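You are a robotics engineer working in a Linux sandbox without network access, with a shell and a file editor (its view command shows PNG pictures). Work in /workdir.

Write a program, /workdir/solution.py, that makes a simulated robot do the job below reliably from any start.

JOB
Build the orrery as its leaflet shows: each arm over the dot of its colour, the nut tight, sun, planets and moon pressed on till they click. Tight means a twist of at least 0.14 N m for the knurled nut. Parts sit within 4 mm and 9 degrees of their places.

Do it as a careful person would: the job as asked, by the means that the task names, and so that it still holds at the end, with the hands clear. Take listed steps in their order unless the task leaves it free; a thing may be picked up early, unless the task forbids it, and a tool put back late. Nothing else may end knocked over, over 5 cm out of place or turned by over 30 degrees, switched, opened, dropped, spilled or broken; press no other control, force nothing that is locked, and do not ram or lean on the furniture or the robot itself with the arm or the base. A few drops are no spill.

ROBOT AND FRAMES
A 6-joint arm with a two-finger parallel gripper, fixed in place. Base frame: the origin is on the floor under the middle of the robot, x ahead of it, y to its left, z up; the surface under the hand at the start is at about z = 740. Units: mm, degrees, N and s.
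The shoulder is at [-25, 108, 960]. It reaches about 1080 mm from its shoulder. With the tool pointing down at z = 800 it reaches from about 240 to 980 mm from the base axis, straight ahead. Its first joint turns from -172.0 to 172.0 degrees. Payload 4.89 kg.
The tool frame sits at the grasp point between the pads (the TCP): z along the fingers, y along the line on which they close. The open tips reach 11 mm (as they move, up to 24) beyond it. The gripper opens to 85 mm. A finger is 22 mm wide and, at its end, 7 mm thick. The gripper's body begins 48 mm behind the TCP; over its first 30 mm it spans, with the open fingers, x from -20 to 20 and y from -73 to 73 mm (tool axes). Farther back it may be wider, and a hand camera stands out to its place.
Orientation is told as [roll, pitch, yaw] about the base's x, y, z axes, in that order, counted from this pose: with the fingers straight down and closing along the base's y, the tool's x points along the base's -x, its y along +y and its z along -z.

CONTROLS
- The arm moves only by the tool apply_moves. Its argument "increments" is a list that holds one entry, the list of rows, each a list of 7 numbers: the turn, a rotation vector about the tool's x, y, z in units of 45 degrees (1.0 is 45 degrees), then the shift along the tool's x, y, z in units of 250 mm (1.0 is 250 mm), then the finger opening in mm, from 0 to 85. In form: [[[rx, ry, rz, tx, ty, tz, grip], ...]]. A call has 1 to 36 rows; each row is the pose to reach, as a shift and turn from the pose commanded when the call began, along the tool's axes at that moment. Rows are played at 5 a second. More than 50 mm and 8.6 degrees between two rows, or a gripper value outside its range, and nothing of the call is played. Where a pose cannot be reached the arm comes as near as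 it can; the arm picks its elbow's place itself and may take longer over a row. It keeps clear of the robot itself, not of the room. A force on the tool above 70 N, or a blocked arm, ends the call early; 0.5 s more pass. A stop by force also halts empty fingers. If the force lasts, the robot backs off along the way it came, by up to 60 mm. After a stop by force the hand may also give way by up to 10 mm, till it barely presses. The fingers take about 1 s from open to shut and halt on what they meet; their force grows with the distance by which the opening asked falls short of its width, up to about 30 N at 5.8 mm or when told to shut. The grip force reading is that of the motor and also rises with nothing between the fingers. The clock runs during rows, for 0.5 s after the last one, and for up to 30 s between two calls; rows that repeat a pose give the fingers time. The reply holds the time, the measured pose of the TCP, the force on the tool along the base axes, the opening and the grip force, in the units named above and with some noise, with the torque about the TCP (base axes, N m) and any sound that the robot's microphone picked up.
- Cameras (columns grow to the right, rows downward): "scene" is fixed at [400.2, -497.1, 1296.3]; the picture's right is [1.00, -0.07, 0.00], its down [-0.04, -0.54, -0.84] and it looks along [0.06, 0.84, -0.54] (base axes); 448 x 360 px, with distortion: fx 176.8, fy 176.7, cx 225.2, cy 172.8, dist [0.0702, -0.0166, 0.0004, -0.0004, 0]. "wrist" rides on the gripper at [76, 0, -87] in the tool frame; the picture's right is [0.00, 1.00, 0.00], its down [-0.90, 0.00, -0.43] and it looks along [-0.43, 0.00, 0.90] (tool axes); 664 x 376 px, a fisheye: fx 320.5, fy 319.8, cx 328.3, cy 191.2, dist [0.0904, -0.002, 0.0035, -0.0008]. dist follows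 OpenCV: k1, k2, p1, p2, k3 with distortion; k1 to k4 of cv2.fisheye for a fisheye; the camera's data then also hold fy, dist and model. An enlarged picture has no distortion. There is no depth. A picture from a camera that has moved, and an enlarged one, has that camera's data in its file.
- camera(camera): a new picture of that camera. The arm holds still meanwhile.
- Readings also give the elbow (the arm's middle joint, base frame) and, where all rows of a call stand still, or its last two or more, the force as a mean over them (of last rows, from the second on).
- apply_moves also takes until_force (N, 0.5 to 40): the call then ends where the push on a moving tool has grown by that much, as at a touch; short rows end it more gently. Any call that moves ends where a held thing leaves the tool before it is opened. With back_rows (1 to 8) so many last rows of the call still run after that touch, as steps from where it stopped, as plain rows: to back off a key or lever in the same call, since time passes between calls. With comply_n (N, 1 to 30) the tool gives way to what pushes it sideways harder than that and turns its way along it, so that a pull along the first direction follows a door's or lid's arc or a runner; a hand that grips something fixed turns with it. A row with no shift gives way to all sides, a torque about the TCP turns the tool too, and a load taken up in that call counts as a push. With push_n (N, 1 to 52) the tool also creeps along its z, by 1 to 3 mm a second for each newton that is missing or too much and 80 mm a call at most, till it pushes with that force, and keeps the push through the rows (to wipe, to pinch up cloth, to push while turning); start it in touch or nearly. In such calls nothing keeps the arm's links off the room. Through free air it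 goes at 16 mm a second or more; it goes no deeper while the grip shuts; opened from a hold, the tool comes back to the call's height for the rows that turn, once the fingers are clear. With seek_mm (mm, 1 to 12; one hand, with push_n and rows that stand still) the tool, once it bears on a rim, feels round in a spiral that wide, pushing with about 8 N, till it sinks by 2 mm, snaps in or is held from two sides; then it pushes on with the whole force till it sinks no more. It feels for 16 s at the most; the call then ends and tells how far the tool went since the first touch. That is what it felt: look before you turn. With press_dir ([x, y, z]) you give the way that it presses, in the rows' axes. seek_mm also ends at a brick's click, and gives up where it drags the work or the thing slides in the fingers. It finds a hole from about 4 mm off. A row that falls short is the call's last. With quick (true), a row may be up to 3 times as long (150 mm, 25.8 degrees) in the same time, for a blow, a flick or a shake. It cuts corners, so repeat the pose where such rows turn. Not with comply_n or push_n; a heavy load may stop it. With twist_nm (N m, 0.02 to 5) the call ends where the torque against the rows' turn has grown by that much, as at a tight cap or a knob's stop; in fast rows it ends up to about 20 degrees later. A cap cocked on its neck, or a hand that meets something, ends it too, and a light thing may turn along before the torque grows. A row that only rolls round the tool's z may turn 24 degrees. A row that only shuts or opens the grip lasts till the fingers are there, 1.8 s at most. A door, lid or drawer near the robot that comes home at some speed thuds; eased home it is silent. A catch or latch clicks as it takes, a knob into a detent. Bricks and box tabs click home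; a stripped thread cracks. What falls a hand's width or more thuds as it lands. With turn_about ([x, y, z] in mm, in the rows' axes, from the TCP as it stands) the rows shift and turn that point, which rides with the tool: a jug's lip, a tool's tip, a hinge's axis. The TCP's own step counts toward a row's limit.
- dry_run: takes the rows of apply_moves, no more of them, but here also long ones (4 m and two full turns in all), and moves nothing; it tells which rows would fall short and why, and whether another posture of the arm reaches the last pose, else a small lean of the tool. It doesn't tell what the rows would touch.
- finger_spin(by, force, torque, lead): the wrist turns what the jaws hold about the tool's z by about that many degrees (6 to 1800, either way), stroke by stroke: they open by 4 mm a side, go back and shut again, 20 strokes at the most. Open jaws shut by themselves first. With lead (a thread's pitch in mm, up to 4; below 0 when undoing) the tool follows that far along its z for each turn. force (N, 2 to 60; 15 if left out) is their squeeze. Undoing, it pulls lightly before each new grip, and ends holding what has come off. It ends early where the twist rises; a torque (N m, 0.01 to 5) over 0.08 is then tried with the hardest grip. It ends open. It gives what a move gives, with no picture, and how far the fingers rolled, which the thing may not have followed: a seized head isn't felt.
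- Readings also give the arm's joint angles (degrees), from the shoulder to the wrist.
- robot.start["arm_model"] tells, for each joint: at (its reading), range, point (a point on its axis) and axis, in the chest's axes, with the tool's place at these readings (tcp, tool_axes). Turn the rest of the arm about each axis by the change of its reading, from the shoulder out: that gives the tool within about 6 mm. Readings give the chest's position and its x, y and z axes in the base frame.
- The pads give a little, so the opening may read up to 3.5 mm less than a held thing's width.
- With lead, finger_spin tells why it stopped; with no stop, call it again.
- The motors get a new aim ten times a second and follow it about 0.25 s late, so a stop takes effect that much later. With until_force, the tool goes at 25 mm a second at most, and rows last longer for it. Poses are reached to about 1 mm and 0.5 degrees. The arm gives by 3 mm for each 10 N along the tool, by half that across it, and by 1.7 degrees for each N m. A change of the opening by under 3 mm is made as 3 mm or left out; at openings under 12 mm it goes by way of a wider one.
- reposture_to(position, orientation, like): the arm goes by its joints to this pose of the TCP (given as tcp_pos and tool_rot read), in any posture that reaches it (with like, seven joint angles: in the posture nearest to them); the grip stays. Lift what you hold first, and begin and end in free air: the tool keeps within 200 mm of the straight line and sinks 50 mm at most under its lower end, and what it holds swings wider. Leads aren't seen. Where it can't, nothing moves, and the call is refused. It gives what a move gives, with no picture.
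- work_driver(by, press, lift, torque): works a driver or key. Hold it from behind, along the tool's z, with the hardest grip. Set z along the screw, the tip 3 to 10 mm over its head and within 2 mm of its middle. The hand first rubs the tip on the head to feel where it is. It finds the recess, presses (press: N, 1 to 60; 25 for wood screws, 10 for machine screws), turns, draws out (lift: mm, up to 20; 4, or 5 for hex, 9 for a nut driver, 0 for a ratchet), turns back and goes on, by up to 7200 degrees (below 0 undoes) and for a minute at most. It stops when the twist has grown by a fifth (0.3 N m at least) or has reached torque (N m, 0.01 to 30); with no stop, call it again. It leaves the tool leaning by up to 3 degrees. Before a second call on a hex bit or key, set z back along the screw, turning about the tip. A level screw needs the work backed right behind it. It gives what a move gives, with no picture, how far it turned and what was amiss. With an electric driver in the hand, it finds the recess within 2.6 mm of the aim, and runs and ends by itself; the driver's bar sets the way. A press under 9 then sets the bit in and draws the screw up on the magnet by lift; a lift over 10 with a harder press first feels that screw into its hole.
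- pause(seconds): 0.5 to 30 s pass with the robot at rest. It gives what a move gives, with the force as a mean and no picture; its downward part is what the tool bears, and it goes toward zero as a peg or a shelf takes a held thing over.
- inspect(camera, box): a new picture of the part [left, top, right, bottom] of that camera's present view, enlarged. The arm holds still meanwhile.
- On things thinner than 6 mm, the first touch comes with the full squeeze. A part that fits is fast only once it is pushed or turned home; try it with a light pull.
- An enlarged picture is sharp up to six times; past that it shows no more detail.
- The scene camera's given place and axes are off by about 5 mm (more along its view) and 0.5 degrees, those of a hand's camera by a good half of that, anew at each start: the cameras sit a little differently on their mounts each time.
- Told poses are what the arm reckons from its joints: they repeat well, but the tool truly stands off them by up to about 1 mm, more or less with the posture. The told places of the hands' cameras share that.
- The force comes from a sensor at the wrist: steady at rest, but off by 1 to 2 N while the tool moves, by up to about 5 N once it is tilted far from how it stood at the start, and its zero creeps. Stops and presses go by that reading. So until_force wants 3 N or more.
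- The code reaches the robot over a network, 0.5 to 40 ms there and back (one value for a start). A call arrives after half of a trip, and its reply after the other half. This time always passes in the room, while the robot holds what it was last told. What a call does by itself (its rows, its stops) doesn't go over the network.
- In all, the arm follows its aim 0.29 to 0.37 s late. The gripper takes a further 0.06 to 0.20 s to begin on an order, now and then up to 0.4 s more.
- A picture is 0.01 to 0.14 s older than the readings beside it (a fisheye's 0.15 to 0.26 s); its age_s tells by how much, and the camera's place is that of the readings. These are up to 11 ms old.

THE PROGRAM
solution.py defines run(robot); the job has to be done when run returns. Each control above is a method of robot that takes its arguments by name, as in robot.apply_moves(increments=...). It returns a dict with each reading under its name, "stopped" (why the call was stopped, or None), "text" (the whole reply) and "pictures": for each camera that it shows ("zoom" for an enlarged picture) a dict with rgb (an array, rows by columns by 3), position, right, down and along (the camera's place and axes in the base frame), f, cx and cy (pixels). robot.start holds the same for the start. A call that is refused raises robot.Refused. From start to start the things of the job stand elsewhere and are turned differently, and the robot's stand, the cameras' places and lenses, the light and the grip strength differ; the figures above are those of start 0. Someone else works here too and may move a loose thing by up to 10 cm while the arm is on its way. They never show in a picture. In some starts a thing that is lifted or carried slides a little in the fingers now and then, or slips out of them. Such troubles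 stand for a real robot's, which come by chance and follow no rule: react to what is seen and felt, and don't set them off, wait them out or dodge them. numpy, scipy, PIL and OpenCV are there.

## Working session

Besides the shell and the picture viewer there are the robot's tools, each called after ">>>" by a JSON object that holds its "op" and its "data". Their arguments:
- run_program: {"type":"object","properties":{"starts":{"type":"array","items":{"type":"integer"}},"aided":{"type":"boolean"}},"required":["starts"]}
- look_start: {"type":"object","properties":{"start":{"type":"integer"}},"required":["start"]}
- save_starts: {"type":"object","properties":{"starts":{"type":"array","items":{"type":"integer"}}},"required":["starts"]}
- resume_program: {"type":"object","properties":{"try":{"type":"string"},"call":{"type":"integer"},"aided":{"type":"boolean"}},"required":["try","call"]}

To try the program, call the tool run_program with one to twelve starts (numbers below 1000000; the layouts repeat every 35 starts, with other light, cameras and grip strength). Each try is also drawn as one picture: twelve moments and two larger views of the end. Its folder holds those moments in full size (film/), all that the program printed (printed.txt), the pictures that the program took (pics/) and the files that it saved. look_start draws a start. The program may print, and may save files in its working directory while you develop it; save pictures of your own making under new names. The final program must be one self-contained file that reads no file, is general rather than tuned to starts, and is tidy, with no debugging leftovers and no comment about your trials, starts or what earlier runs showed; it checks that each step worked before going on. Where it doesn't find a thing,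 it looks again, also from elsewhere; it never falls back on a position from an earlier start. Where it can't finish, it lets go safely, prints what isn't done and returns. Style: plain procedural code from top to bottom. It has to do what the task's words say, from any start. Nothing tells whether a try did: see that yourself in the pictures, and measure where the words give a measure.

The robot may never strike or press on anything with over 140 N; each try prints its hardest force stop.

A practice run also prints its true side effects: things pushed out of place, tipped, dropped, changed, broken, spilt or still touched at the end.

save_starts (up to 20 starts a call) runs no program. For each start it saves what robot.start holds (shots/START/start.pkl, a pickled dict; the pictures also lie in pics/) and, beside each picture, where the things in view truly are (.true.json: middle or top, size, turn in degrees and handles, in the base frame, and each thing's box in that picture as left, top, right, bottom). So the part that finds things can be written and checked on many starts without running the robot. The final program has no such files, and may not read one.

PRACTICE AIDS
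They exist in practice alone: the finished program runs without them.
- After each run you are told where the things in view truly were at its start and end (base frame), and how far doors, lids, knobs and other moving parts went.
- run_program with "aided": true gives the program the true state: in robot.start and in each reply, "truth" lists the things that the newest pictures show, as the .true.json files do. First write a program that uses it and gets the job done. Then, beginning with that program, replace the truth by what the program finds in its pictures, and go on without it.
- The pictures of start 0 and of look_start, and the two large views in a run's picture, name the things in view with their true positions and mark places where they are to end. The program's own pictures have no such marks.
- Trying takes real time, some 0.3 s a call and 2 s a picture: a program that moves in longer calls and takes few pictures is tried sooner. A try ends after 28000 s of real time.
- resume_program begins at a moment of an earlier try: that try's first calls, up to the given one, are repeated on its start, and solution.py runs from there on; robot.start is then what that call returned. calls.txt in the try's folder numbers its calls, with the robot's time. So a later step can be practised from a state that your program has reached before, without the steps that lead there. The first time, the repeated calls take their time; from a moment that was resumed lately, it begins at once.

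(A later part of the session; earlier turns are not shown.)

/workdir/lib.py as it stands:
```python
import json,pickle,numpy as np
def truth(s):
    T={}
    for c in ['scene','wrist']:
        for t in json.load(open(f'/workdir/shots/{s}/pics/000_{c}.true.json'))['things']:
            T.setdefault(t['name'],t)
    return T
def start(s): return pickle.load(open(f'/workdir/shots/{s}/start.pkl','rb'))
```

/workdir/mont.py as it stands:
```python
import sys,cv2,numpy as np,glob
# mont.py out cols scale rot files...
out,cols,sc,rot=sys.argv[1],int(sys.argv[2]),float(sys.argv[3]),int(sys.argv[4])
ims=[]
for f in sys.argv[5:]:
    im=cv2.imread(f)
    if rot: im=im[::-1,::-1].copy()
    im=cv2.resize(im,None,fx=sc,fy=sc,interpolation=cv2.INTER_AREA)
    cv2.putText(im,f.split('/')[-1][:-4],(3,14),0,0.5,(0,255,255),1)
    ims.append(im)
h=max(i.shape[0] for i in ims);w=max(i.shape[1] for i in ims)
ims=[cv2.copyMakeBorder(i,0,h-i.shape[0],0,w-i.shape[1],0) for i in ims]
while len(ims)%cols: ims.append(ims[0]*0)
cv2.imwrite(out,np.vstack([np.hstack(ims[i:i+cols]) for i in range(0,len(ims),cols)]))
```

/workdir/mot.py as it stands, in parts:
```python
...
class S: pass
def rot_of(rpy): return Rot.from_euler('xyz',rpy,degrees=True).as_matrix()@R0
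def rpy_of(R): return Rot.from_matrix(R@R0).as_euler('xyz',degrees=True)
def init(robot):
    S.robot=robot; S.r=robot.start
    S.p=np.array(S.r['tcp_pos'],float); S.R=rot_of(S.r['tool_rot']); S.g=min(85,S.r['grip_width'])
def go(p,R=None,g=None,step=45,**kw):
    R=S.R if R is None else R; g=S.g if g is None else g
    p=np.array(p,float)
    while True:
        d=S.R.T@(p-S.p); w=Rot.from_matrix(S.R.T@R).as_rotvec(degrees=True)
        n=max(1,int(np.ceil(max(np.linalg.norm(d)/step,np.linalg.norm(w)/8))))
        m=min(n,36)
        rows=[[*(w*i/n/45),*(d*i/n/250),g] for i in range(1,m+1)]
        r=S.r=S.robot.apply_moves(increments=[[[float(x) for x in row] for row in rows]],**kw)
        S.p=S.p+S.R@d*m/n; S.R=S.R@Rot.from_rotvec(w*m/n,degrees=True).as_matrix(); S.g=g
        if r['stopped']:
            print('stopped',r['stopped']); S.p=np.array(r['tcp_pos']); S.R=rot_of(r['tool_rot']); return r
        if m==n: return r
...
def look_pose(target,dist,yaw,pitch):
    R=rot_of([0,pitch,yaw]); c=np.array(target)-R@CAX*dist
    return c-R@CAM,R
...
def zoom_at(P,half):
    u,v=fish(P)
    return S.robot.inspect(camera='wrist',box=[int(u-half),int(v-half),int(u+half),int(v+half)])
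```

View /tmp/m.png

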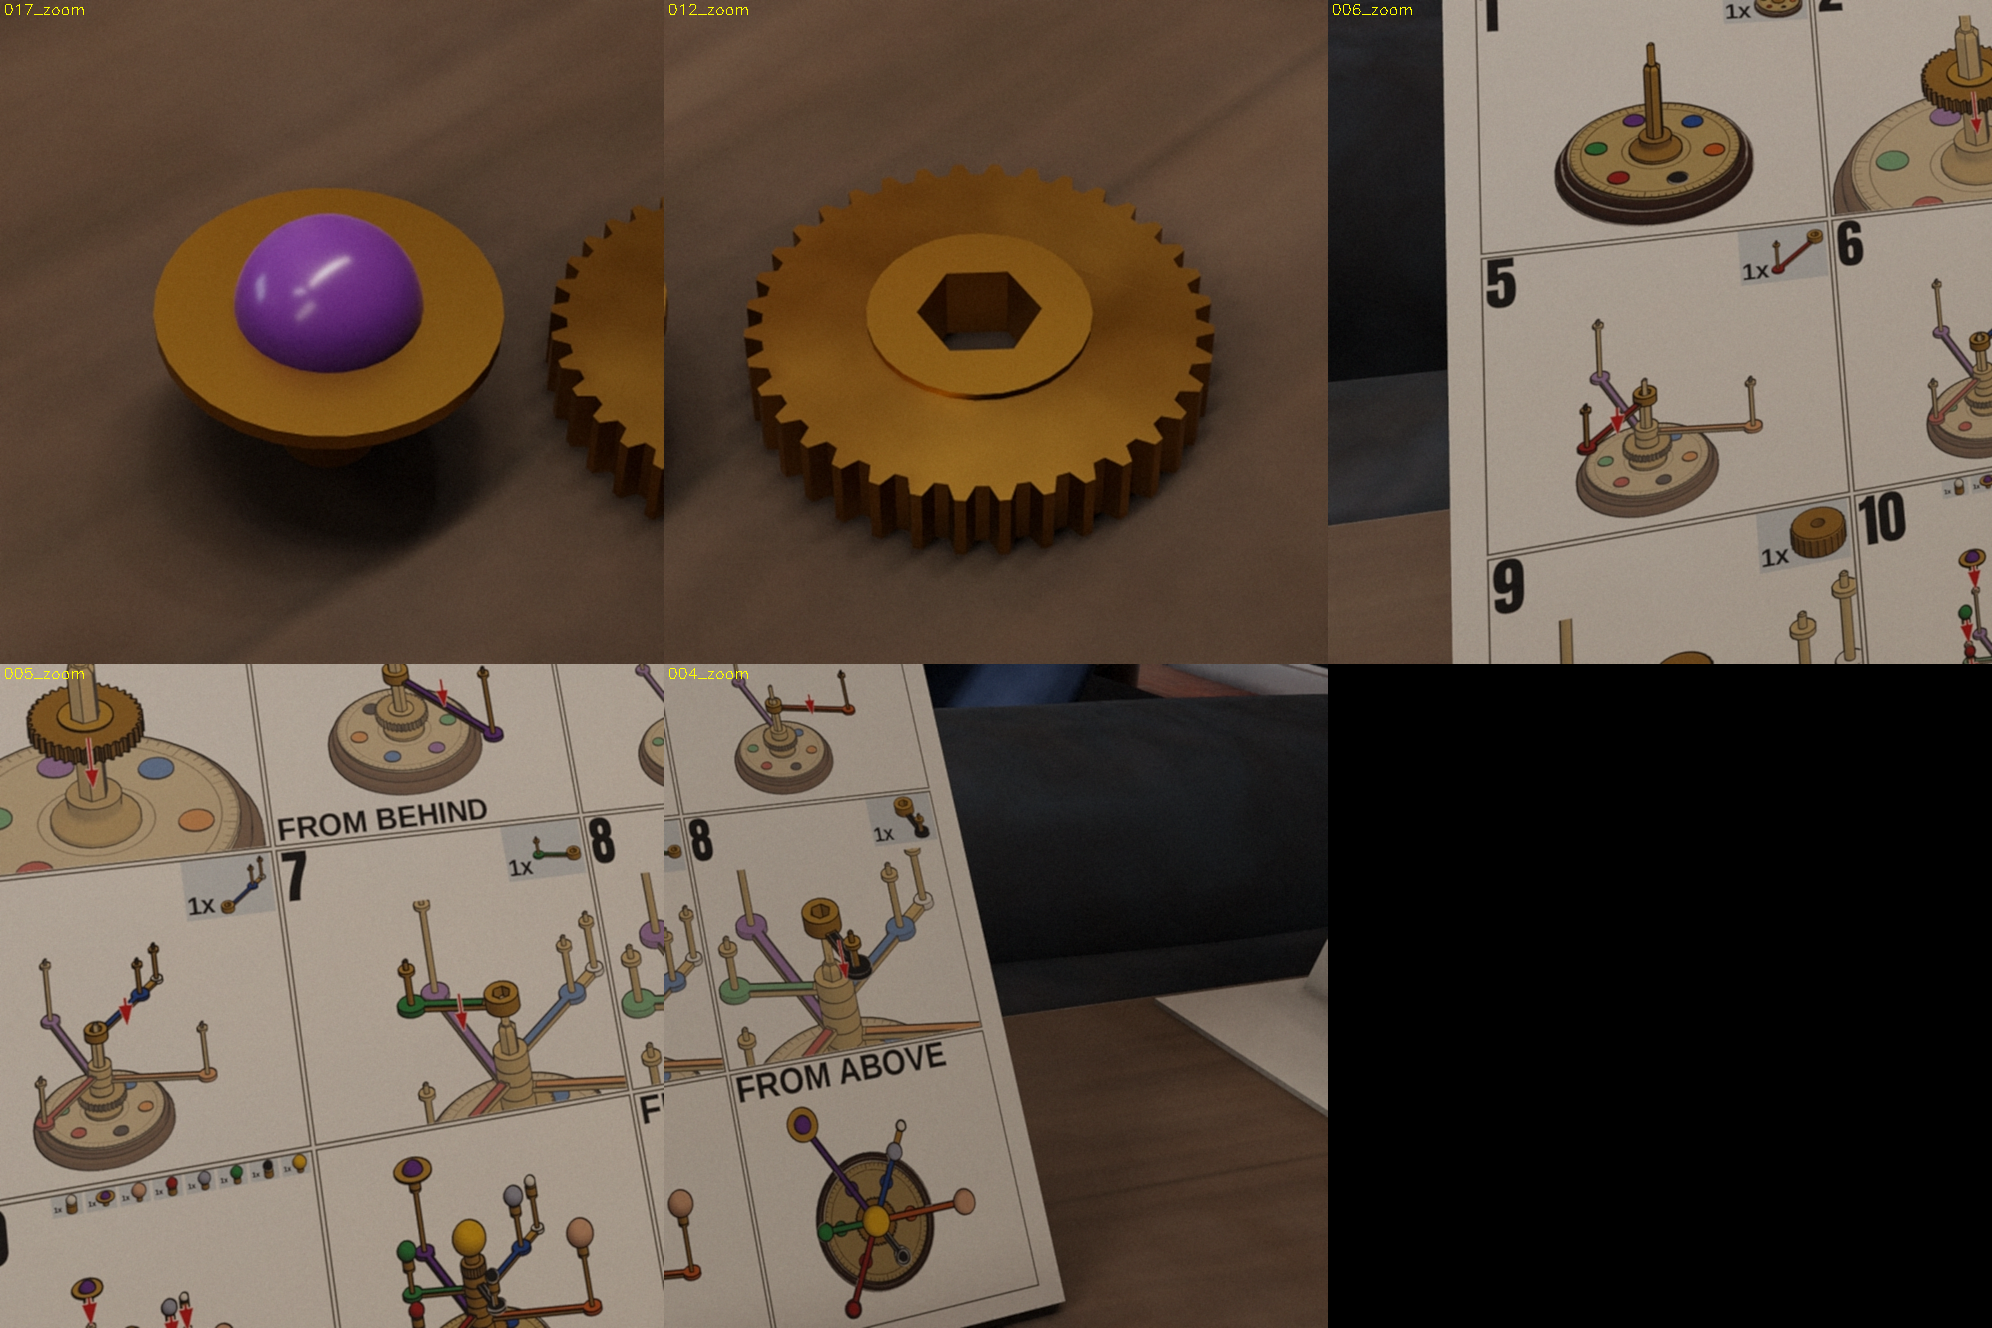

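>>> {"op": "run_program", "data": {"starts": [0], "aided": true}}

```text
start 0: the program ran to its end; ended at 39 s after 38 calls; force stops 0; side effects: none; picture: runs/007_start0/film.png
truly, at the start (base frame, mm): orrery base middle [776.0, 249.0, 812.0], turned -34.0 degrees; gear wheel middle [683.0, 10.0, 745.0], turned -117.0 degrees; purple arm middle [672.0, 343.0, 786.0], turned 32.0 degrees; orange arm middle [481.0, 239.0, 780.0], turned -47.0 degrees; red arm middle [510.0, 421.0, 774.0], turned 44.0 degrees; blue arm middle [634.0, 429.0, 768.0], turned 21.0 degrees; green arm middle [915.0, 298.0, 762.0], turned -45.0 degrees; black arm middle [604.0, 206.0, 756.0], turned -142.0 degrees; purple planet middle [671.0, 64.0, 755.0], turned 78.0 degrees; orange planet middle [888.0, -3.0, 765.0], turned -91.0 degrees; red planet middle [947.0, 213.0, 747.0], turned -102.0 degrees; blue planet middle [1033.0, 84.0, 761.0], turned -141.0 degrees; green planet middle [803.0, 39.0, 748.0], turned 170.0 degrees; black planet middle [774.0, -30.0, 746.0], turned 139.0 degrees; knurled nut middle [805.0, 412.0, 746.0], turned 7.0 degrees; yellow sun middle [875.0, 104.0, 756.0], turned 30.0 degrees
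truly, at the end (base frame, mm): orrery base middle [776.0, 249.0, 812.0], turned -34.0 degrees; gear wheel middle [683.0, 10.0, 745.0], turned -117.0 degrees; purple arm middle [672.0, 343.0, 786.0], turned 32.0 degrees; orange arm middle [481.0, 239.0, 780.0], turned -47.0 degrees; red arm middle [510.0, 421.0, 774.0], turned 44.0 degrees; blue arm middle [634.0, 429.0, 768.0], turned 21.0 degrees; green arm middle [915.0, 298.0, 762.0], turned -45.0 degrees; black arm middle [604.0, 206.0, 756.0], turned -142.0 degrees; purple planet middle [671.0, 64.0, 755.0], turned 78.0 degrees; orange planet middle [888.0, -3.0, 765.0], turned -91.0 degrees; red planet middle [947.0, 213.0, 747.0], turned -102.0 degrees; blue planet middle [1033.0, 84.0, 761.0], turned -141.0 degrees; white moon middle [917.0, 174.0, 746.0], turned -8.0 degrees; green planet middle [803.0, 39.0, 748.0], turned 170.0 degrees; black planet middle [774.0, -30.0, 746.0], turned 139.0 degrees; knurled nut middle [805.0, 412.0, 746.0], turned 7.0 degrees
```

```bash
cd /workdir; python3 mont.py /tmp/m.png 3 1 1 $(ls runs/007_start0/pics/*zoom.png | sed -n '1,2p;4,10p'); ls runs/007_start0/pics/*zoom.png
```

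```text
runs/007_start0/pics/006_zoom.png
runs/007_start0/pics/011_zoom.png
runs/007_start0/pics/015_zoom.png
runs/007_start0/pics/020_zoom.png
runs/007_start0/pics/025_zoom.png
runs/007_start0/pics/030_zoom.png
runs/007_start0/pics/035_zoom.png
runs/007_start0/pics/039_zoom.png
runs/007_start0/pics/044_zoom.png
runs/007_start0/pics/045_zoom.png
```

View /tmp/m.png

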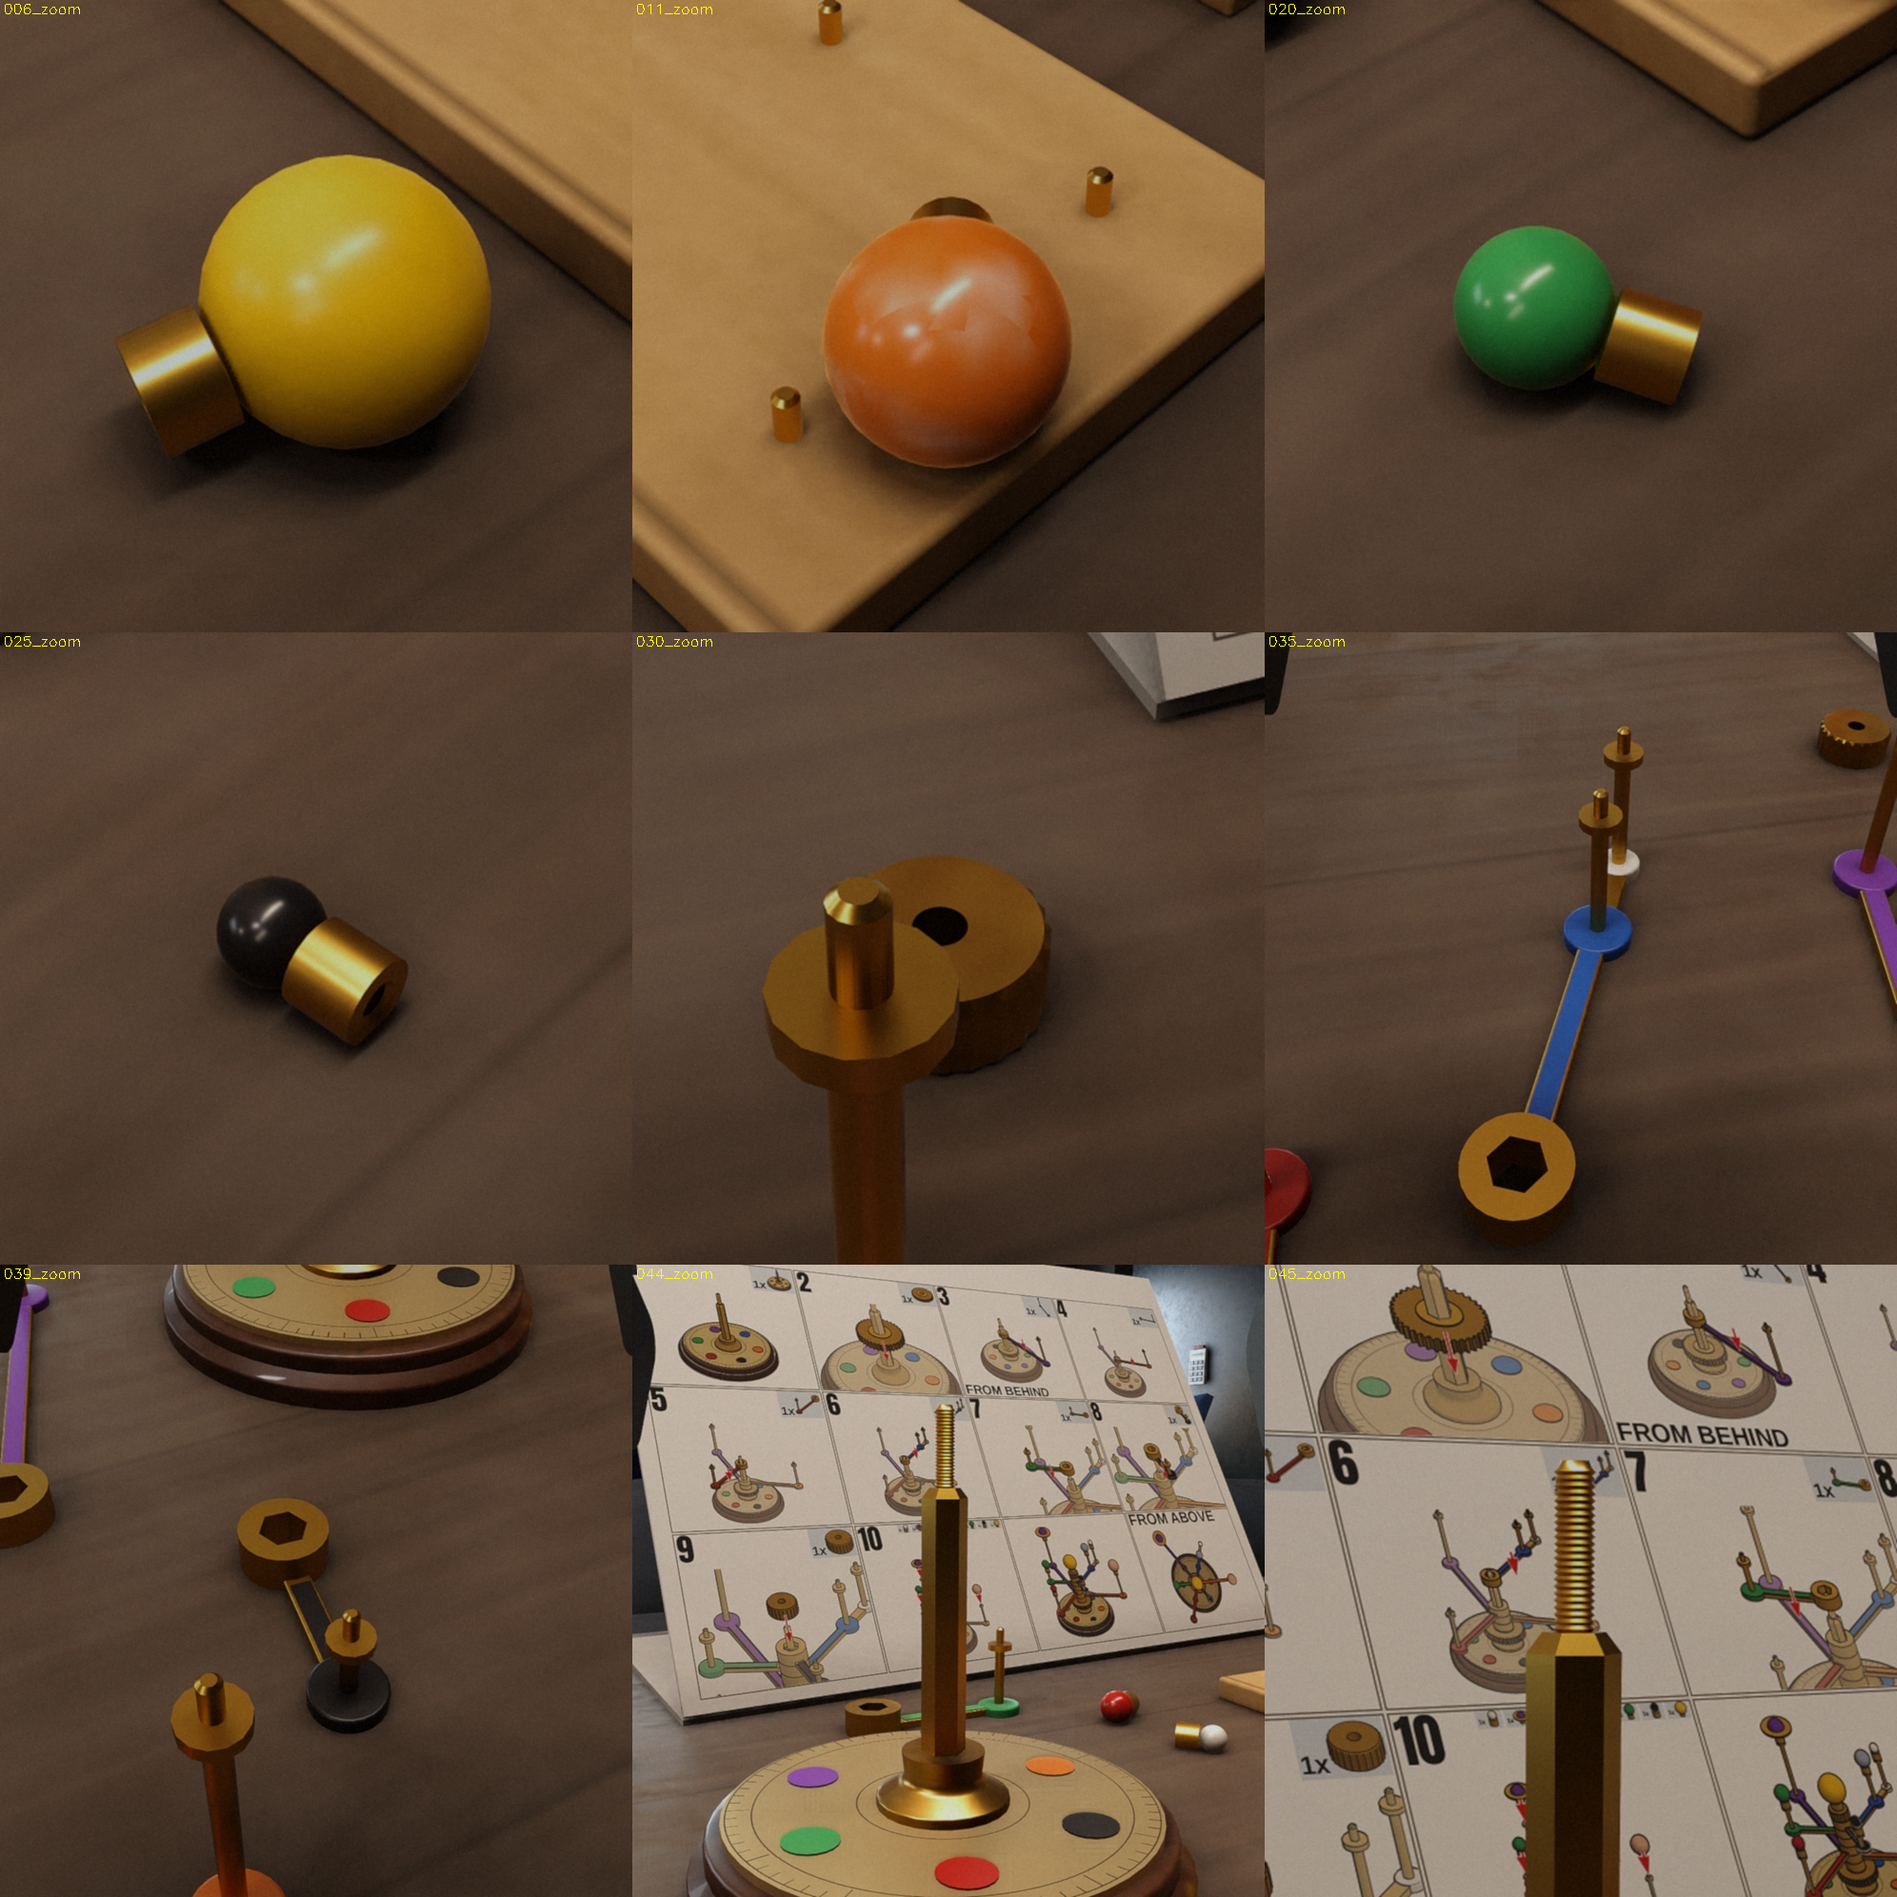

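```bash
cd /workdir; python3 -c "
from lib import *
from mot import *
np.set_printoptions(precision=3,suppress=True,linewidth=200)
for s in range(0,35,3):
    Z=start(s); w=Z['pictures']['wrist']; R=rot_of(Z['tool_rot'])
    print(s,R.T@(w['position']-Z['tcp_pos']),R.T@w['along'],R.T@w['right'],w['f'],w['fy'],w['cx'],w['cy'],w['dist'],w['age_s'])
for s in range(35):
    T=truth(s); b=T['orrery base']
    print(s,b['yaw'],[ (n,t['centre'][2],t['tilt']) for n,t in T.items() if (('planet' in n or 'sun' in n or 'moon' in n) and t['tilt'] not in (0,76,77,78,79,82,84,85,88)) or (t['tilt']==0 and ('planet' in n or 'moon' in n) and (n!='purple planet' or t['centre'][2]!=755)) or (n=='purple planet' and t['tilt'])])
"
python3 mont.py /tmp/m.png 4 0.75 0 $(for s in $(seq 14 34); do echo shots/$s/pics/000_wrist.png; done)
```

```text
0 [ 75.101  -0.369 -87.6  ] [-0.429 -0.001  0.903] [-0.001  1.     0.001] 320.5 319.8 328.3 191.2 [ 0.09  -0.002  0.004 -0.001] 0.223
3 [ 75.1  -0.6 -87.4] [-0.43   0.     0.903] [0.001 1.    0.   ] 320.5 319.8 328.3 191.2 [ 0.09  -0.002  0.004 -0.001] 0.239
6 [ 75.   -0.5 -87.4] [-0.431  0.     0.902] [-0.  1. -0.] 320.5 319.8 328.3 191.2 [ 0.09  -0.002  0.004 -0.001] 0.25
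9 [ 76.   -0.2 -87. ] [-0.431  0.001  0.902] [ 0.001  1.    -0.   ] 320.5 319.8 328.3 191.2 [ 0.09  -0.002  0.004 -0.001] 0.224
12 [ 75.1  -0.6 -87.8] [-0.431  0.001  0.902] [ 0.     1.    -0.001] 320.5 319.8 328.3 191.2 [ 0.09  -0.002  0.004 -0.001] 0.171
15 [ 75.     -0.322 -87.5  ] [-0.43   0.002  0.903] [ 0.     1.    -0.002] 320.5 319.8 328.3 191.2 [ 0.09  -0.002  0.004 -0.001] 0.195
18 [ 75.054  -0.6   -87.969] [-0.43   0.001  0.903] [ 0.     1.    -0.001] 320.5 319.8 328.3 191.2 [ 0.09  -0.002  0.004 -0.001] 0.182
21 [ 74.9  -0.4 -87.6] [-0.431 -0.     0.902] [-0.  1.  0.] 320.5 319.8 328.3 191.2 [ 0.09  -0.002  0.004 -0.001] 0.23
24 [ 74.8  -0.3 -87.7] [-0.432 -0.     0.902] [-0.001  1.    -0.   ] 320.5 319.8 328.3 191.2 [ 0.09  -0.002  0.004 -0.001] 0.215
27 [ 75.   -0.3 -87.6] [-0.43   0.     0.903] [0.002 1.    0.001] 320.5 319.8 328.3 191.2 [ 0.09  -0.002  0.004 -0.001] 0.183
30 [ 75.   -0.4 -87.7] [-0.43   0.     0.903] [-0.001  1.    -0.001] 320.5 319.8 328.3 191.2 [ 0.09  -0.002  0.004 -0.001] 0.171
33 [ 74.801  -0.369 -87.5  ] [-0.431 -0.002  0.902] [-0.001  1.     0.002] 320.5 319.8 328.3 191.2 [ 0.09  -0.002  0.004 -0.001] 0.221
0 -34.0 []
1 -45.0 []
2 -45.0 [('yellow sun', 765.0, 64)]
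3 -45.0 [('orange planet', 752.0, 69), ('yellow sun', 758.0, 105)]
4 48.0 [('purple planet', 767.0, 0)]
5 -48.0 [('white moon', 746.0, 90)]
6 49.0 []
7 -43.0 [('blue planet', 752.0, 110)]
8 -86.0 [('yellow sun', 755.0, 70)]
9 -152.0 []
10 -51.0 [('white moon', 751.0, 0)]
11 -135.0 [('orange planet', 764.0, 67)]
12 -45.0 [('purple planet', 767.0, 0), ('green planet', 757.0, 80)]
13 -49.0 [('purple planet', 758.0, 76)]
14 -45.0 []
15 -47.0 []
16 -45.0 []
17 -51.0 [('yellow sun', 756.0, 80)]
18 -21.0 []
19 -45.0 []
20 -44.0 [('blue planet', 760.0, 64), ('black planet', 746.0, 87)]
21 -45.0 [('red planet', 749.0, 104)]
22 134.0 []
23 -45.0 [('yellow sun', 767.0, 64)]
24 -45.0 [('black planet', 752.0, 0), ('yellow sun', 764.0, 70)]
25 -45.0 [('purple planet', 767.0, 0), ('orange planet', 764.0, 67)]
26 -45.0 [('purple planet', 767.0, 0)]
27 -39.0 [('orange planet', 752.0, 67)]
28 -41.0 []
29 -45.0 [('purple planet', 767.0, 0)]
30 -42.0 []
31 -48.0 []
32 -45.0 [('orange planet', 755.0, 105)]
33 -45.0 []
34 -45.0 []
```

View /tmp/m.png

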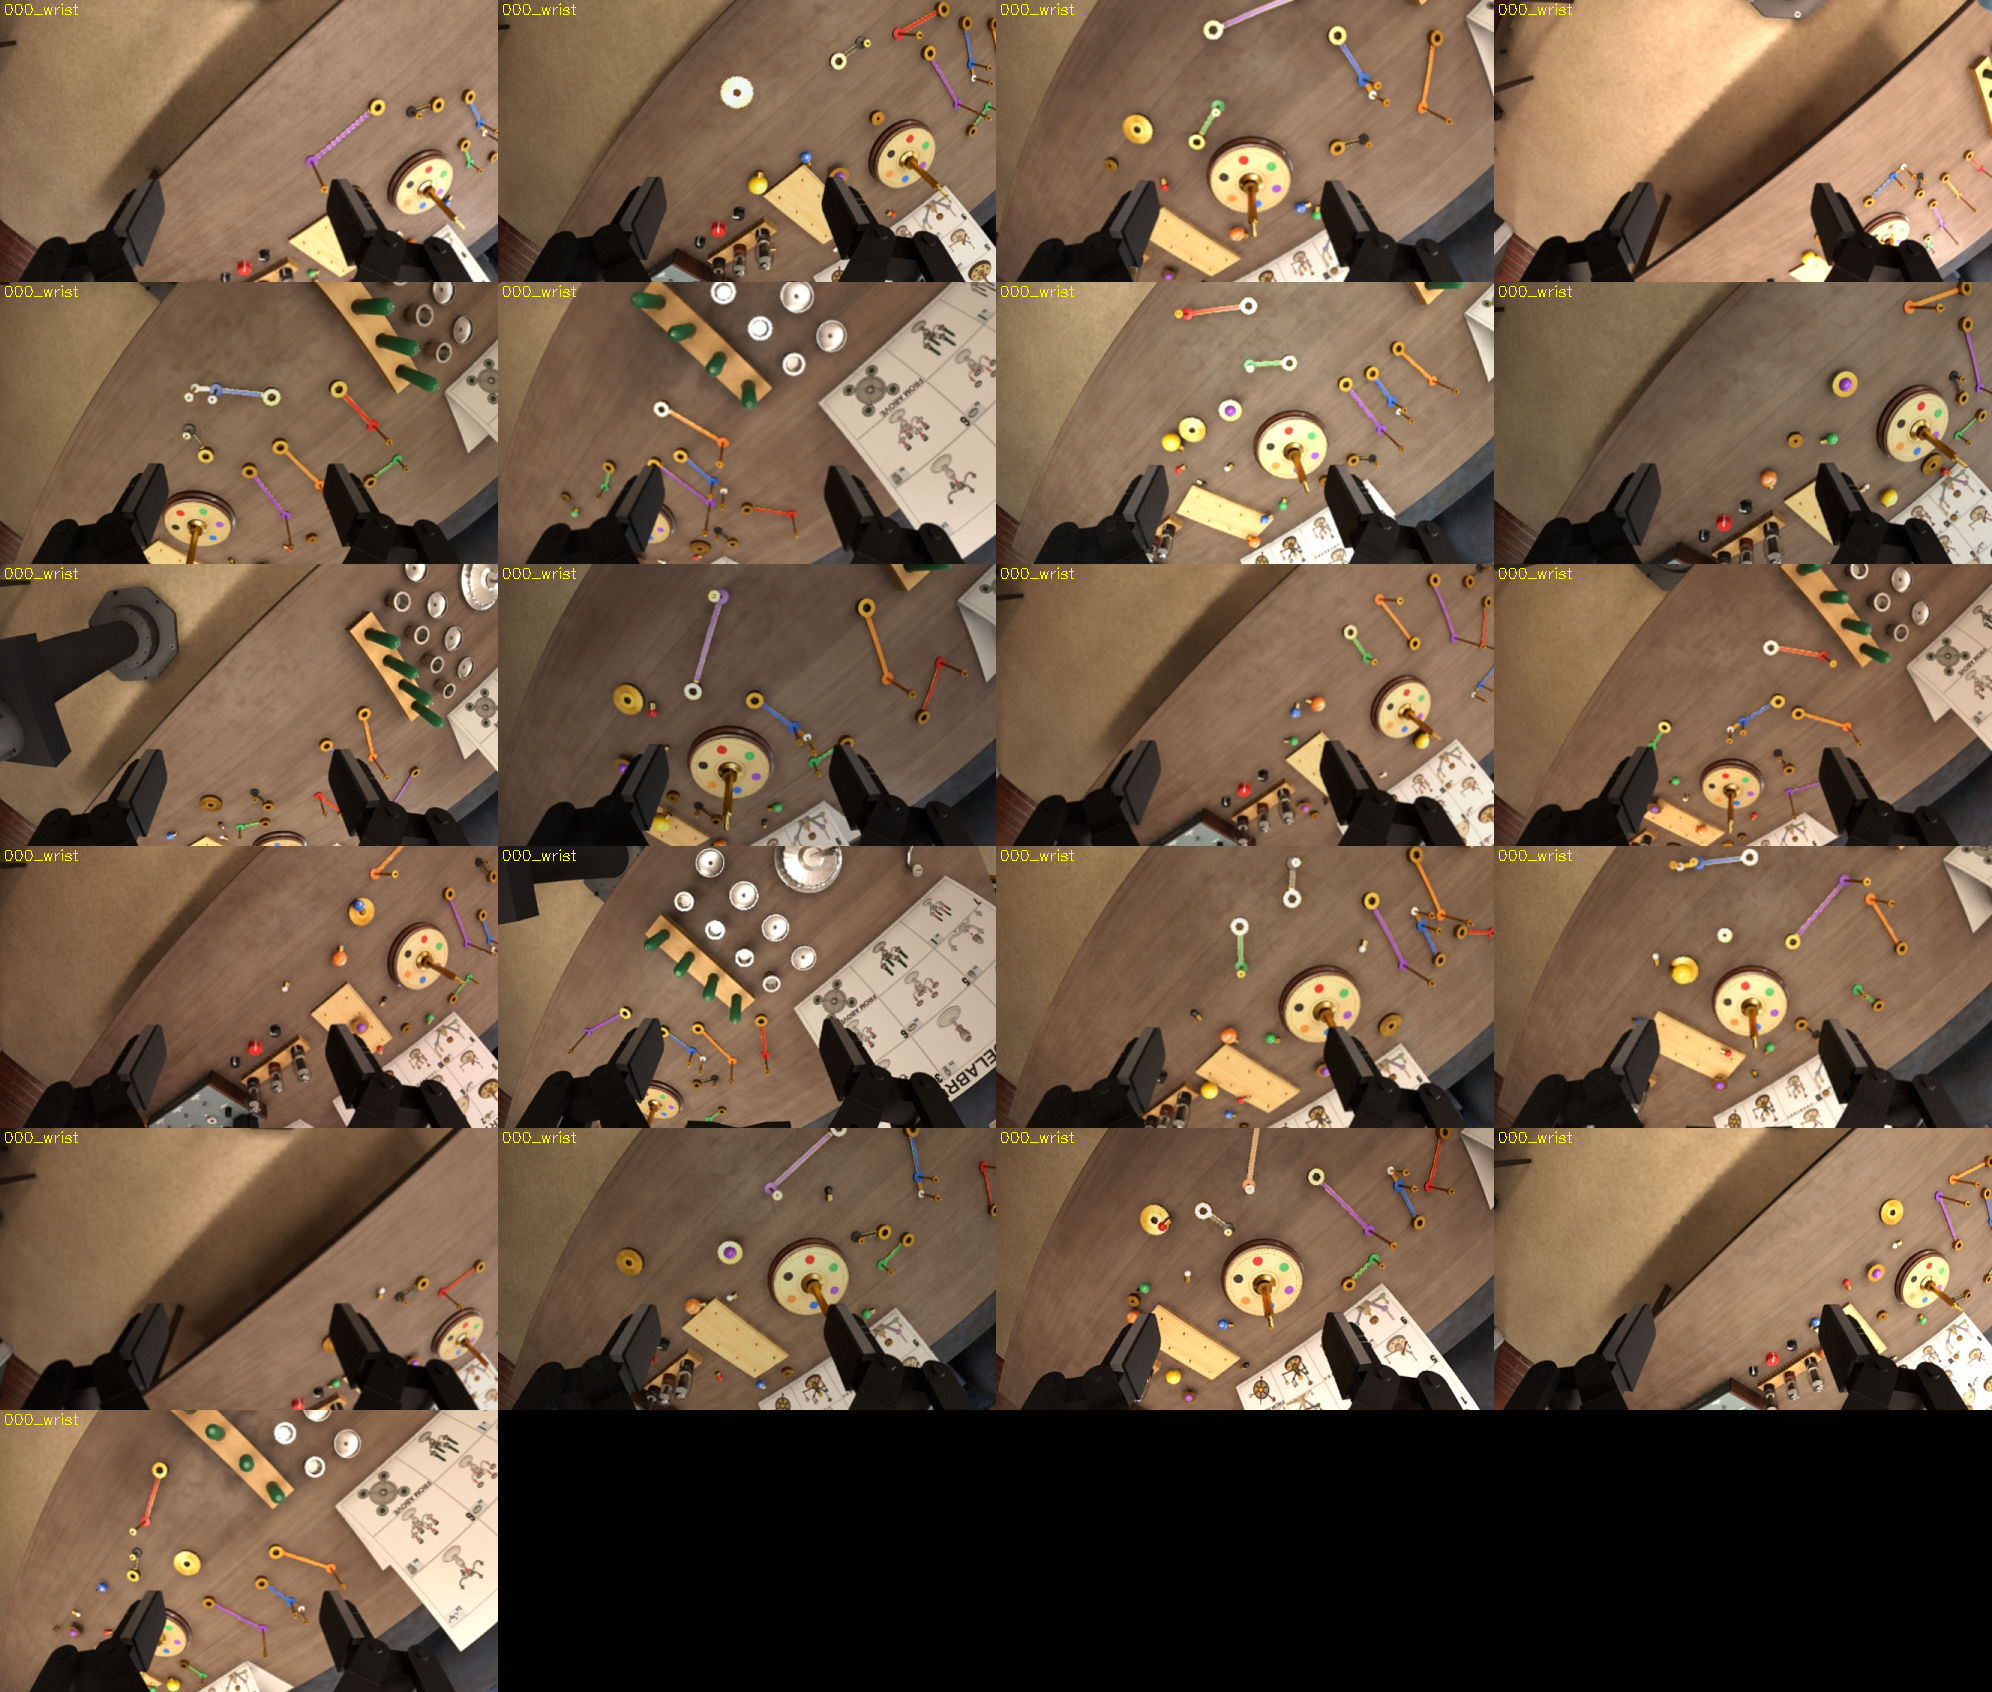

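```bash
cd /workdir
python3 - <<'E'
s=open('/workdir/mot.py').read()
s=s.replace("def go(p,R=None,g=None,step=45,**kw):","def go(p,R=None,g=None,step=45,still=0,**kw):")
s=s.replace("m=min(n,36)","m=min(n,32)")
s=s.replace("        r=S.r=S.robot","        if m==n: rows+=[rows[-1]]*still\n        r=S.r=S.robot")
open('/workdir/mot.py','w').write(s)
E
cat > explore1.py <<'E'
def run(robot):
    init(robot)
    T={t['name']:t for t in robot.start['truth']}
    c=np.array(T['orrery base']['centre']); c[2]=762
    az=np.degrees(np.arctan2(c[1],c[0]))
    log=[]
    for yaw,pitch,dist in [(0,25,300),(0,0,300),(0,-20,300),(60,10,300),(120,0,300),(120,25,300),(-60,10,300),(-120,0,300),(-120,25,300),(0,25,400),(0,25,270),(0,0,420)]:
        p,R=look_pose(c,dist,az+yaw,pitch)
        r=go(p,R,still=2)
        z=zoom_at(c,int(320*85/dist))
        log.append((dict((k,v) for k,v in r.items() if k!='pictures'),z['pictures']['zoom'],S.p.copy(),S.R.copy()))
        print(np.round(S.p-r['tcp_pos'],1),np.round(rpy_of(S.R)-r['tool_rot'],1),[k for k in z])
    r=go([450,-150,1000],rot_of([0,0,30]),still=2)
    sc=robot.start['pictures']['scene']
    for yaw in (-10,80):
        go(S.p,rot_of([0,0,yaw]),still=2)
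        v=S.p+[0,0,80]-sc['position']; u=sc['cx']+sc['f']*(v@sc['right'])/(v@sc['along']); w=sc['cy']+sc['f']*(v@sc['down'])/(v@sc['along'])
        z=robot.inspect(camera='scene',box=[int(u-70),int(w-70),int(u+70),int(w+70)])
        log.append((dict((k,v) for k,v in S.r.items() if k!='pictures'),z['pictures']['zoom'],S.p.copy(),S.R.copy()))
    go([600,0,900],rot_of([0,0,30]))
    for g in (85,40,12,0):
        go(S.p,g=g,still=3); print(S.r['grip_width'])
        z=robot.inspect(camera='wrist',box=[170,100,490,376] if g>50 else [240,170,420,350])
        log.append((dict((k,v) for k,v in S.r.items() if k!='pictures'),z['pictures']['zoom'],S.p.copy(),S.R.copy()))
    for g in (0,30,85):
        go([560,50,790],g=g,still=2); r=go([560,50,745],until_force=4); print(g,r['tcp_pos'],r['ft_force'],r['stopped']); r=robot.pause(seconds=1);print(r['text'])
        go([560,50,790])
    pickle.dump(log,open('log.pkl','wb'))
E
cat mot.py explore1.py > solution.py
```

```text
(no output)
```

>>> {"op": "run_program", "data": {"starts": [0], "aided": true}}

```text
start 0: the program ran to its end; ended at 60 s after 50 calls; force stops 0; side effects: none; picture: runs/008_start0/film.png
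truly, at the start (base frame, mm): orrery base middle [776.0, 249.0, 812.0], turned -34.0 degrees; gear wheel middle [683.0, 10.0, 745.0], turned -117.0 degrees; purple arm middle [672.0, 343.0, 786.0], turned 32.0 degrees; orange arm middle [481.0, 239.0, 780.0], turned -47.0 degrees; red arm middle [510.0, 421.0, 774.0], turned 44.0 degrees; blue arm middle [634.0, 429.0, 768.0], turned 21.0 degrees; green arm middle [915.0, 298.0, 762.0], turned -45.0 degrees; black arm middle [604.0, 206.0, 756.0], turned -142.0 degrees; purple planet middle [671.0, 64.0, 755.0], turned 78.0 degrees; orange planet middle [888.0, -3.0, 765.0], turned -91.0 degrees; red planet middle [947.0, 213.0, 747.0], turned -102.0 degrees; blue planet middle [1033.0, 84.0, 761.0], turned -141.0 degrees; green planet middle [803.0, 39.0, 748.0], turned 170.0 degrees; black planet middle [774.0, -30.0, 746.0], turned 139.0 degrees; knurled nut middle [805.0, 412.0, 746.0], turned 7.0 degrees; yellow sun middle [875.0, 104.0, 756.0], turned 30.0 degrees
truly, at the end (base frame, mm): orrery base middle [776.0, 249.0, 812.0], turned -34.0 degrees; gear wheel middle [683.0, 10.0, 745.0], turned -117.0 degrees; purple arm middle [654.0, 303.0, 786.0], turned 13.0 degrees; orange arm middle [481.0, 239.0, 780.0], turned -47.0 degrees; red arm middle [510.0, 421.0, 774.0], turned 44.0 degrees; blue arm middle [634.0, 429.0, 768.0], turned 21.0 degrees; green arm middle [915.0, 298.0, 762.0], turned -45.0 degrees; black arm middle [604.0, 206.0, 756.0], turned -142.0 degrees; purple planet middle [671.0, 64.0, 755.0], turned 78.0 degrees; orange planet middle [888.0, -3.0, 765.0], turned -91.0 degrees; blue planet middle [1033.0, 84.0, 761.0], turned -141.0 degrees; white moon middle [917.0, 174.0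, 746.0], turned -8.0 degrees; green planet middle [803.0, 39.0, 748.0], turned 170.0 degrees; black planet middle [774.0, -30.0, 746.0], turned 139.0 degrees; knurled nut middle [805.0, 412.0, 746.0], turned 7.0 degrees; yellow sun middle [875.0, 104.0, 756.0], turned 30.0 degrees
ctures']
[75.7 -9.3 54.2] [ -6.1 -13.  189.2] ['stopped', 'text', '3.12 times; it has an f, cx and cy of its own', 'truth', 'pictures']
[-151.6  -72.8   28. ] [ -5.6 -13.4 190.8] ['stopped', 'text', '5.03 times; it has an f, cx and cy of its own', 'truth', 'pictures']
85.0
40.6
12.5
0.0
stopped stopped in row 1: the force on the tool changed by as much as was asked; the commanded pose now lies on the row's line, as far along as the tool got
0 [735.0, 382.2, 765.8] [-0.5, 0.5, 1.7] stopped in row 1: the force on the tool changed by as much as was asked; the commanded pose now lies on the row's line, as far along as the tool got
time_s: 44.8
tcp_pos: [735.0, 382.2, 765.9]
tool_rot: [-5.7, 13.2, 140.9]
ft_force: [-0.4, -0.2, 0.0]
mean force: [-0.17, -0.07, 0.4]
wrist_torque: [-0.02, -0.09, 0.01]
grip_width: 0.0
gripper_force: 22.5
joint angles: [22.3, 49.9, 0.0, 80.4, 141.7, 98.8, -120.1]
elbow: [358.0, 130.0, 1234.0]
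chest position: [-0.0, 0.0, 959.9]
chest axes: [[1.0, 0.0, 0.0], [0.0, 1.0, 0.0], [0.0, 0.0, 1.0]]
stopped stopped in row 1: the force on the tool changed by as much as was asked; the commanded pose now lies on the row's line, as far along as the tool got
30 [560.2, 50.0, 767.1] [-0.8, 0.2, 0.9] stopped in row 1: the force on the tool changed by as much as was asked; the commanded pose now lies on the row's line, as far along as the tool got
time_s: 52.2
tcp_pos: [560.2, 49.9, 767.2]
tool_rot: [-5.9, 13.2, 140.9]
ft_force: [-0.7, 0.1, 0.4]
mean force: [-0.61, 0.06, 0.46]
wrist_torque: [0.0, -0.08, 0.0]
grip_width: 30.0
gripper_force: 0.2
joint angles: [-9.0, 26.0, 0.0, 132.6, 173.0, 91.4, -150.8]
elbow: [245.0, -21.9, 1342.0]
chest position: [-0.0, 0.0, 959.9]
chest axes: [[1.0, 0.0, 0.0], [0.0, 1.0, 0.0], [0.0, 0.0, 1.0]]
stopped stopped in row 1: the force on the tool changed by as much as was asked; the commanded pose now lies on the row's line, as far along as the tool got
85 [560.4, 50.0, 757.4] [-0.3, 0.4, 0.5] stopped in row 1: the force on the tool changed by as much as was asked; the commanded pose now lies on the row's line, as far along as the tool got
time_s: 58.7
tcp_pos: [560.4, 49.9, 757.5]
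tool_rot: [-5.9, 13.2, 140.9]
ft_force: [-0.7, 0.1, 0.2]
mean force: [-0.51, 0.28, 0.46]
wrist_torque: [0.0, -0.08, 0.0]
grip_width: 85.0
gripper_force: 0.1
joint angles: [-9.0, 27.7, 0.0, 132.6, 174.6, 91.5, -150.8]
elbow: [255.9, -23.8, 1335.9]
chest position: [-0.0, 0.0, 959.9]
chest axes: [[1.0, 0.0, 0.0], [0.0, 1.0, 0.0], [0.0, 0.0, 1.0]]
```

```bash
cd /workdir; cut -c1-100 runs/008_start0/printed.txt | head -14; ls runs/008_start0
```

```text
[10.8 -4.4 -3.1] [0.1 0.9 0.7] ['stopped', 'text', '3.52 times; it has an f, cx and cy of its own', 
[10.4 -5.6 -1.8] [0.  0.9 0.4] ['stopped', 'text', '3.52 times; it has an f, cx and cy of its own', 
[10.7 -6.  -0.7] [0.  1.2 0.4] ['stopped', 'text', '3.52 times; it has an f, cx and cy of its own', 
[11.8 -4.7 -2.2] [0.9 0.4 0.6] ['stopped', 'text', '3.52 times; it has an f, cx and cy of its own', 
[11.  -3.9 -2.9] [ 0.7 -0.7  0.5] ['stopped', 'text', '3.53 times; it has an f, cx and cy of its own
[10.7 -4.5 -3. ] [ 0.7 -0.5  0.6] ['stopped', 'text', '3.53 times; it has an f, cx and cy of its own
[ 15.3 -10.1  -1.2] [ -6.  -13.3 129. ] ['stopped', 'text', '3.52 times; it has an f, cx and cy of i
[29.5 73.7 -7.8] [   8.9  -11.6 -228.4] ['stopped', 'text', '3.53 times; it has an f, cx and cy of i
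[ 61.1 -72.3   9.7] [  10.6  -11.  -224. ] ['stopped', 'text', '3.53 times; it has an f, cx and cy o
[103.1 -15.4  58.2] [ -6.8 -13.  187.8] ['stopped', 'text', '4.75 times; it has an f, cx and cy of i
[75.7 -9.3 54.2] [ -6.1 -13.  189.2] ['stopped', 'text', '3.12 times; it has an f, cx and cy of its 
[-151.6  -72.8   28. ] [ -5.6 -13.4 190.8] ['stopped', 'text', '5.03 times; it has an f, cx and cy o
85.0
40.6
calls.txt
film
film.png
log.pkl
pics
printed.txt
solution.py
```

```bash
cd /workdir; python3 -c "
import pickle
L=pickle.load(open('runs/008_start0/log.pkl','rb'))
for i in (0,1,5,6,7): print(L[i][0]['text'][:900].split('chest pos')[0],L[i][2],'\n')
print(L[0][0].keys())
"; head -8 runs/008_start0/calls.txt
```

```text
time_s: 2.9
tcp_pos: [793.1, 262.4, 954.1]
tool_rot: [-0.1, 24.1, 17.1]
ft_force: [1.4, 0.9, 1.0]
wrist_torque: [-0.07, 0.2, 0.02]
grip_width: 85.0
gripper_force: 0.1
joint angles: [10.7, 71.1, 0.0, 1.3, 48.5, 92.7, -5.9]
elbow: [454.0, 80.9, 1096.9]
out of reach, approached as far as the arm can: row 10 (row 10: joint 3 at its end (1 is at the shoulder); short by 12.0 mm and 1.0 degrees)
joints allow a turn about the tool's z of: [180.0, -170.0]
 [803.89667924 257.9513829  951.01903707] 

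time_s: 4.9
tcp_pos: [714.8, 238.3, 947.5]
tool_rot: [0.0, -0.9, 17.4]
ft_force: [-0.2, 0.3, -0.3]
mean force: [-0.11, 0.27, -0.26]
wrist_torque: [-0.03, -0.03, 0.0]
grip_width: 85.0
gripper_force: 0.1
joint angles: [8.9, 30.2, 0.0, 80.7, 111.8, 89.9, -8.5]
elbow: [270.2, 39.9, 1327.0]
joints allow a turn about the tool's z of: [180.0, -160.0]
 [725.21994951 232.70588586 945.69114476] 

time_s: 13.8
tcp_pos: [743.6, 273.2, 954.0]
tool_rot: [-0.7, 25.5, 137.2]
ft_force: [-0.4, 0.0, -0.7]
mean force: [-0.19, -0.45, -0.2]
wrist_torque: [0.0, -0.08, -0.02]
grip_width: 85.0
gripper_force: 0.0
joint angles: [18.3, 32.9, 0.0, 82.5, 129.0, 111.8, -121.7]
elbow: [276.9, 79.1, 1317.0]
joints allow a turn about the tool's z of: [290.0, -50.0]
 [754.29953539 268.68354145 951.01903707] 

time_s: 15.8
tcp_pos: [745.4, 273.0, 953.4]
tool_rot: [6.0, 23.3, -171.2]
ft_force: [-0.8, -0.7, 0.0]
wrist_torque: [0.08, -0.16, 0.05]
grip_width: 85.0
gripper_force: 0.1
joint angles: [13.9, 29.1, 0.0, 90.9, 142.7, 98.0, -175.3]
elbow: [259.0, 56.1, 1330.9]
out of reach, approached as far as the arm can: row 7 (row 7: joint 6 at its end (1 is at the shoulder); short by 1.0 mm and 5.0 degrees)
joints allow a turn about the tool's z of: [350.0, 0.0]
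 [760.72521822 262.85508586 952.16115792] 

time_s: 18.4
tcp_pos: [757.8, 227.4, 953.5]
tool_rot: [-8.9, 11.6, 126.2]
ft_force: [-0.4, 0.0, -0.1]
mean force: [-0.56, -0.21, -0.33]
wrist_torque: [-0.01, -0.09, 0.0]
grip_width: 85.0
gripper_force: 0.0
joint angles: [9.6, 30.6, 0.0, 83.6, 127.4, 96.3, -118.1]
elbow: [272.0, 43.0, 1326.0]
joints allow a turn about the tool's z of: [290.0, -50.0]
 [787.27890847 301.1238708  945.69114476] 

dict_keys(['stopped', 'text', 'time_s', 'tcp_pos', 'tool_rot', 'ft_force', 'wrist_torque', 'grip_width', 'gripper_force', 'joint angles', 'elbow', 'out of reach, approached as far as the arm can', "joints allow a turn about the tool's z of", 'chest position', 'chest axes', 'truth'])
1 2.9 s apply_moves
2 2.9 s inspect
3 4.9 s apply_moves
4 4.9 s inspect
5 6.5 s apply_moves
6 6.5 s inspect
7 9.3 s apply_moves
8 9.3 s inspect
```

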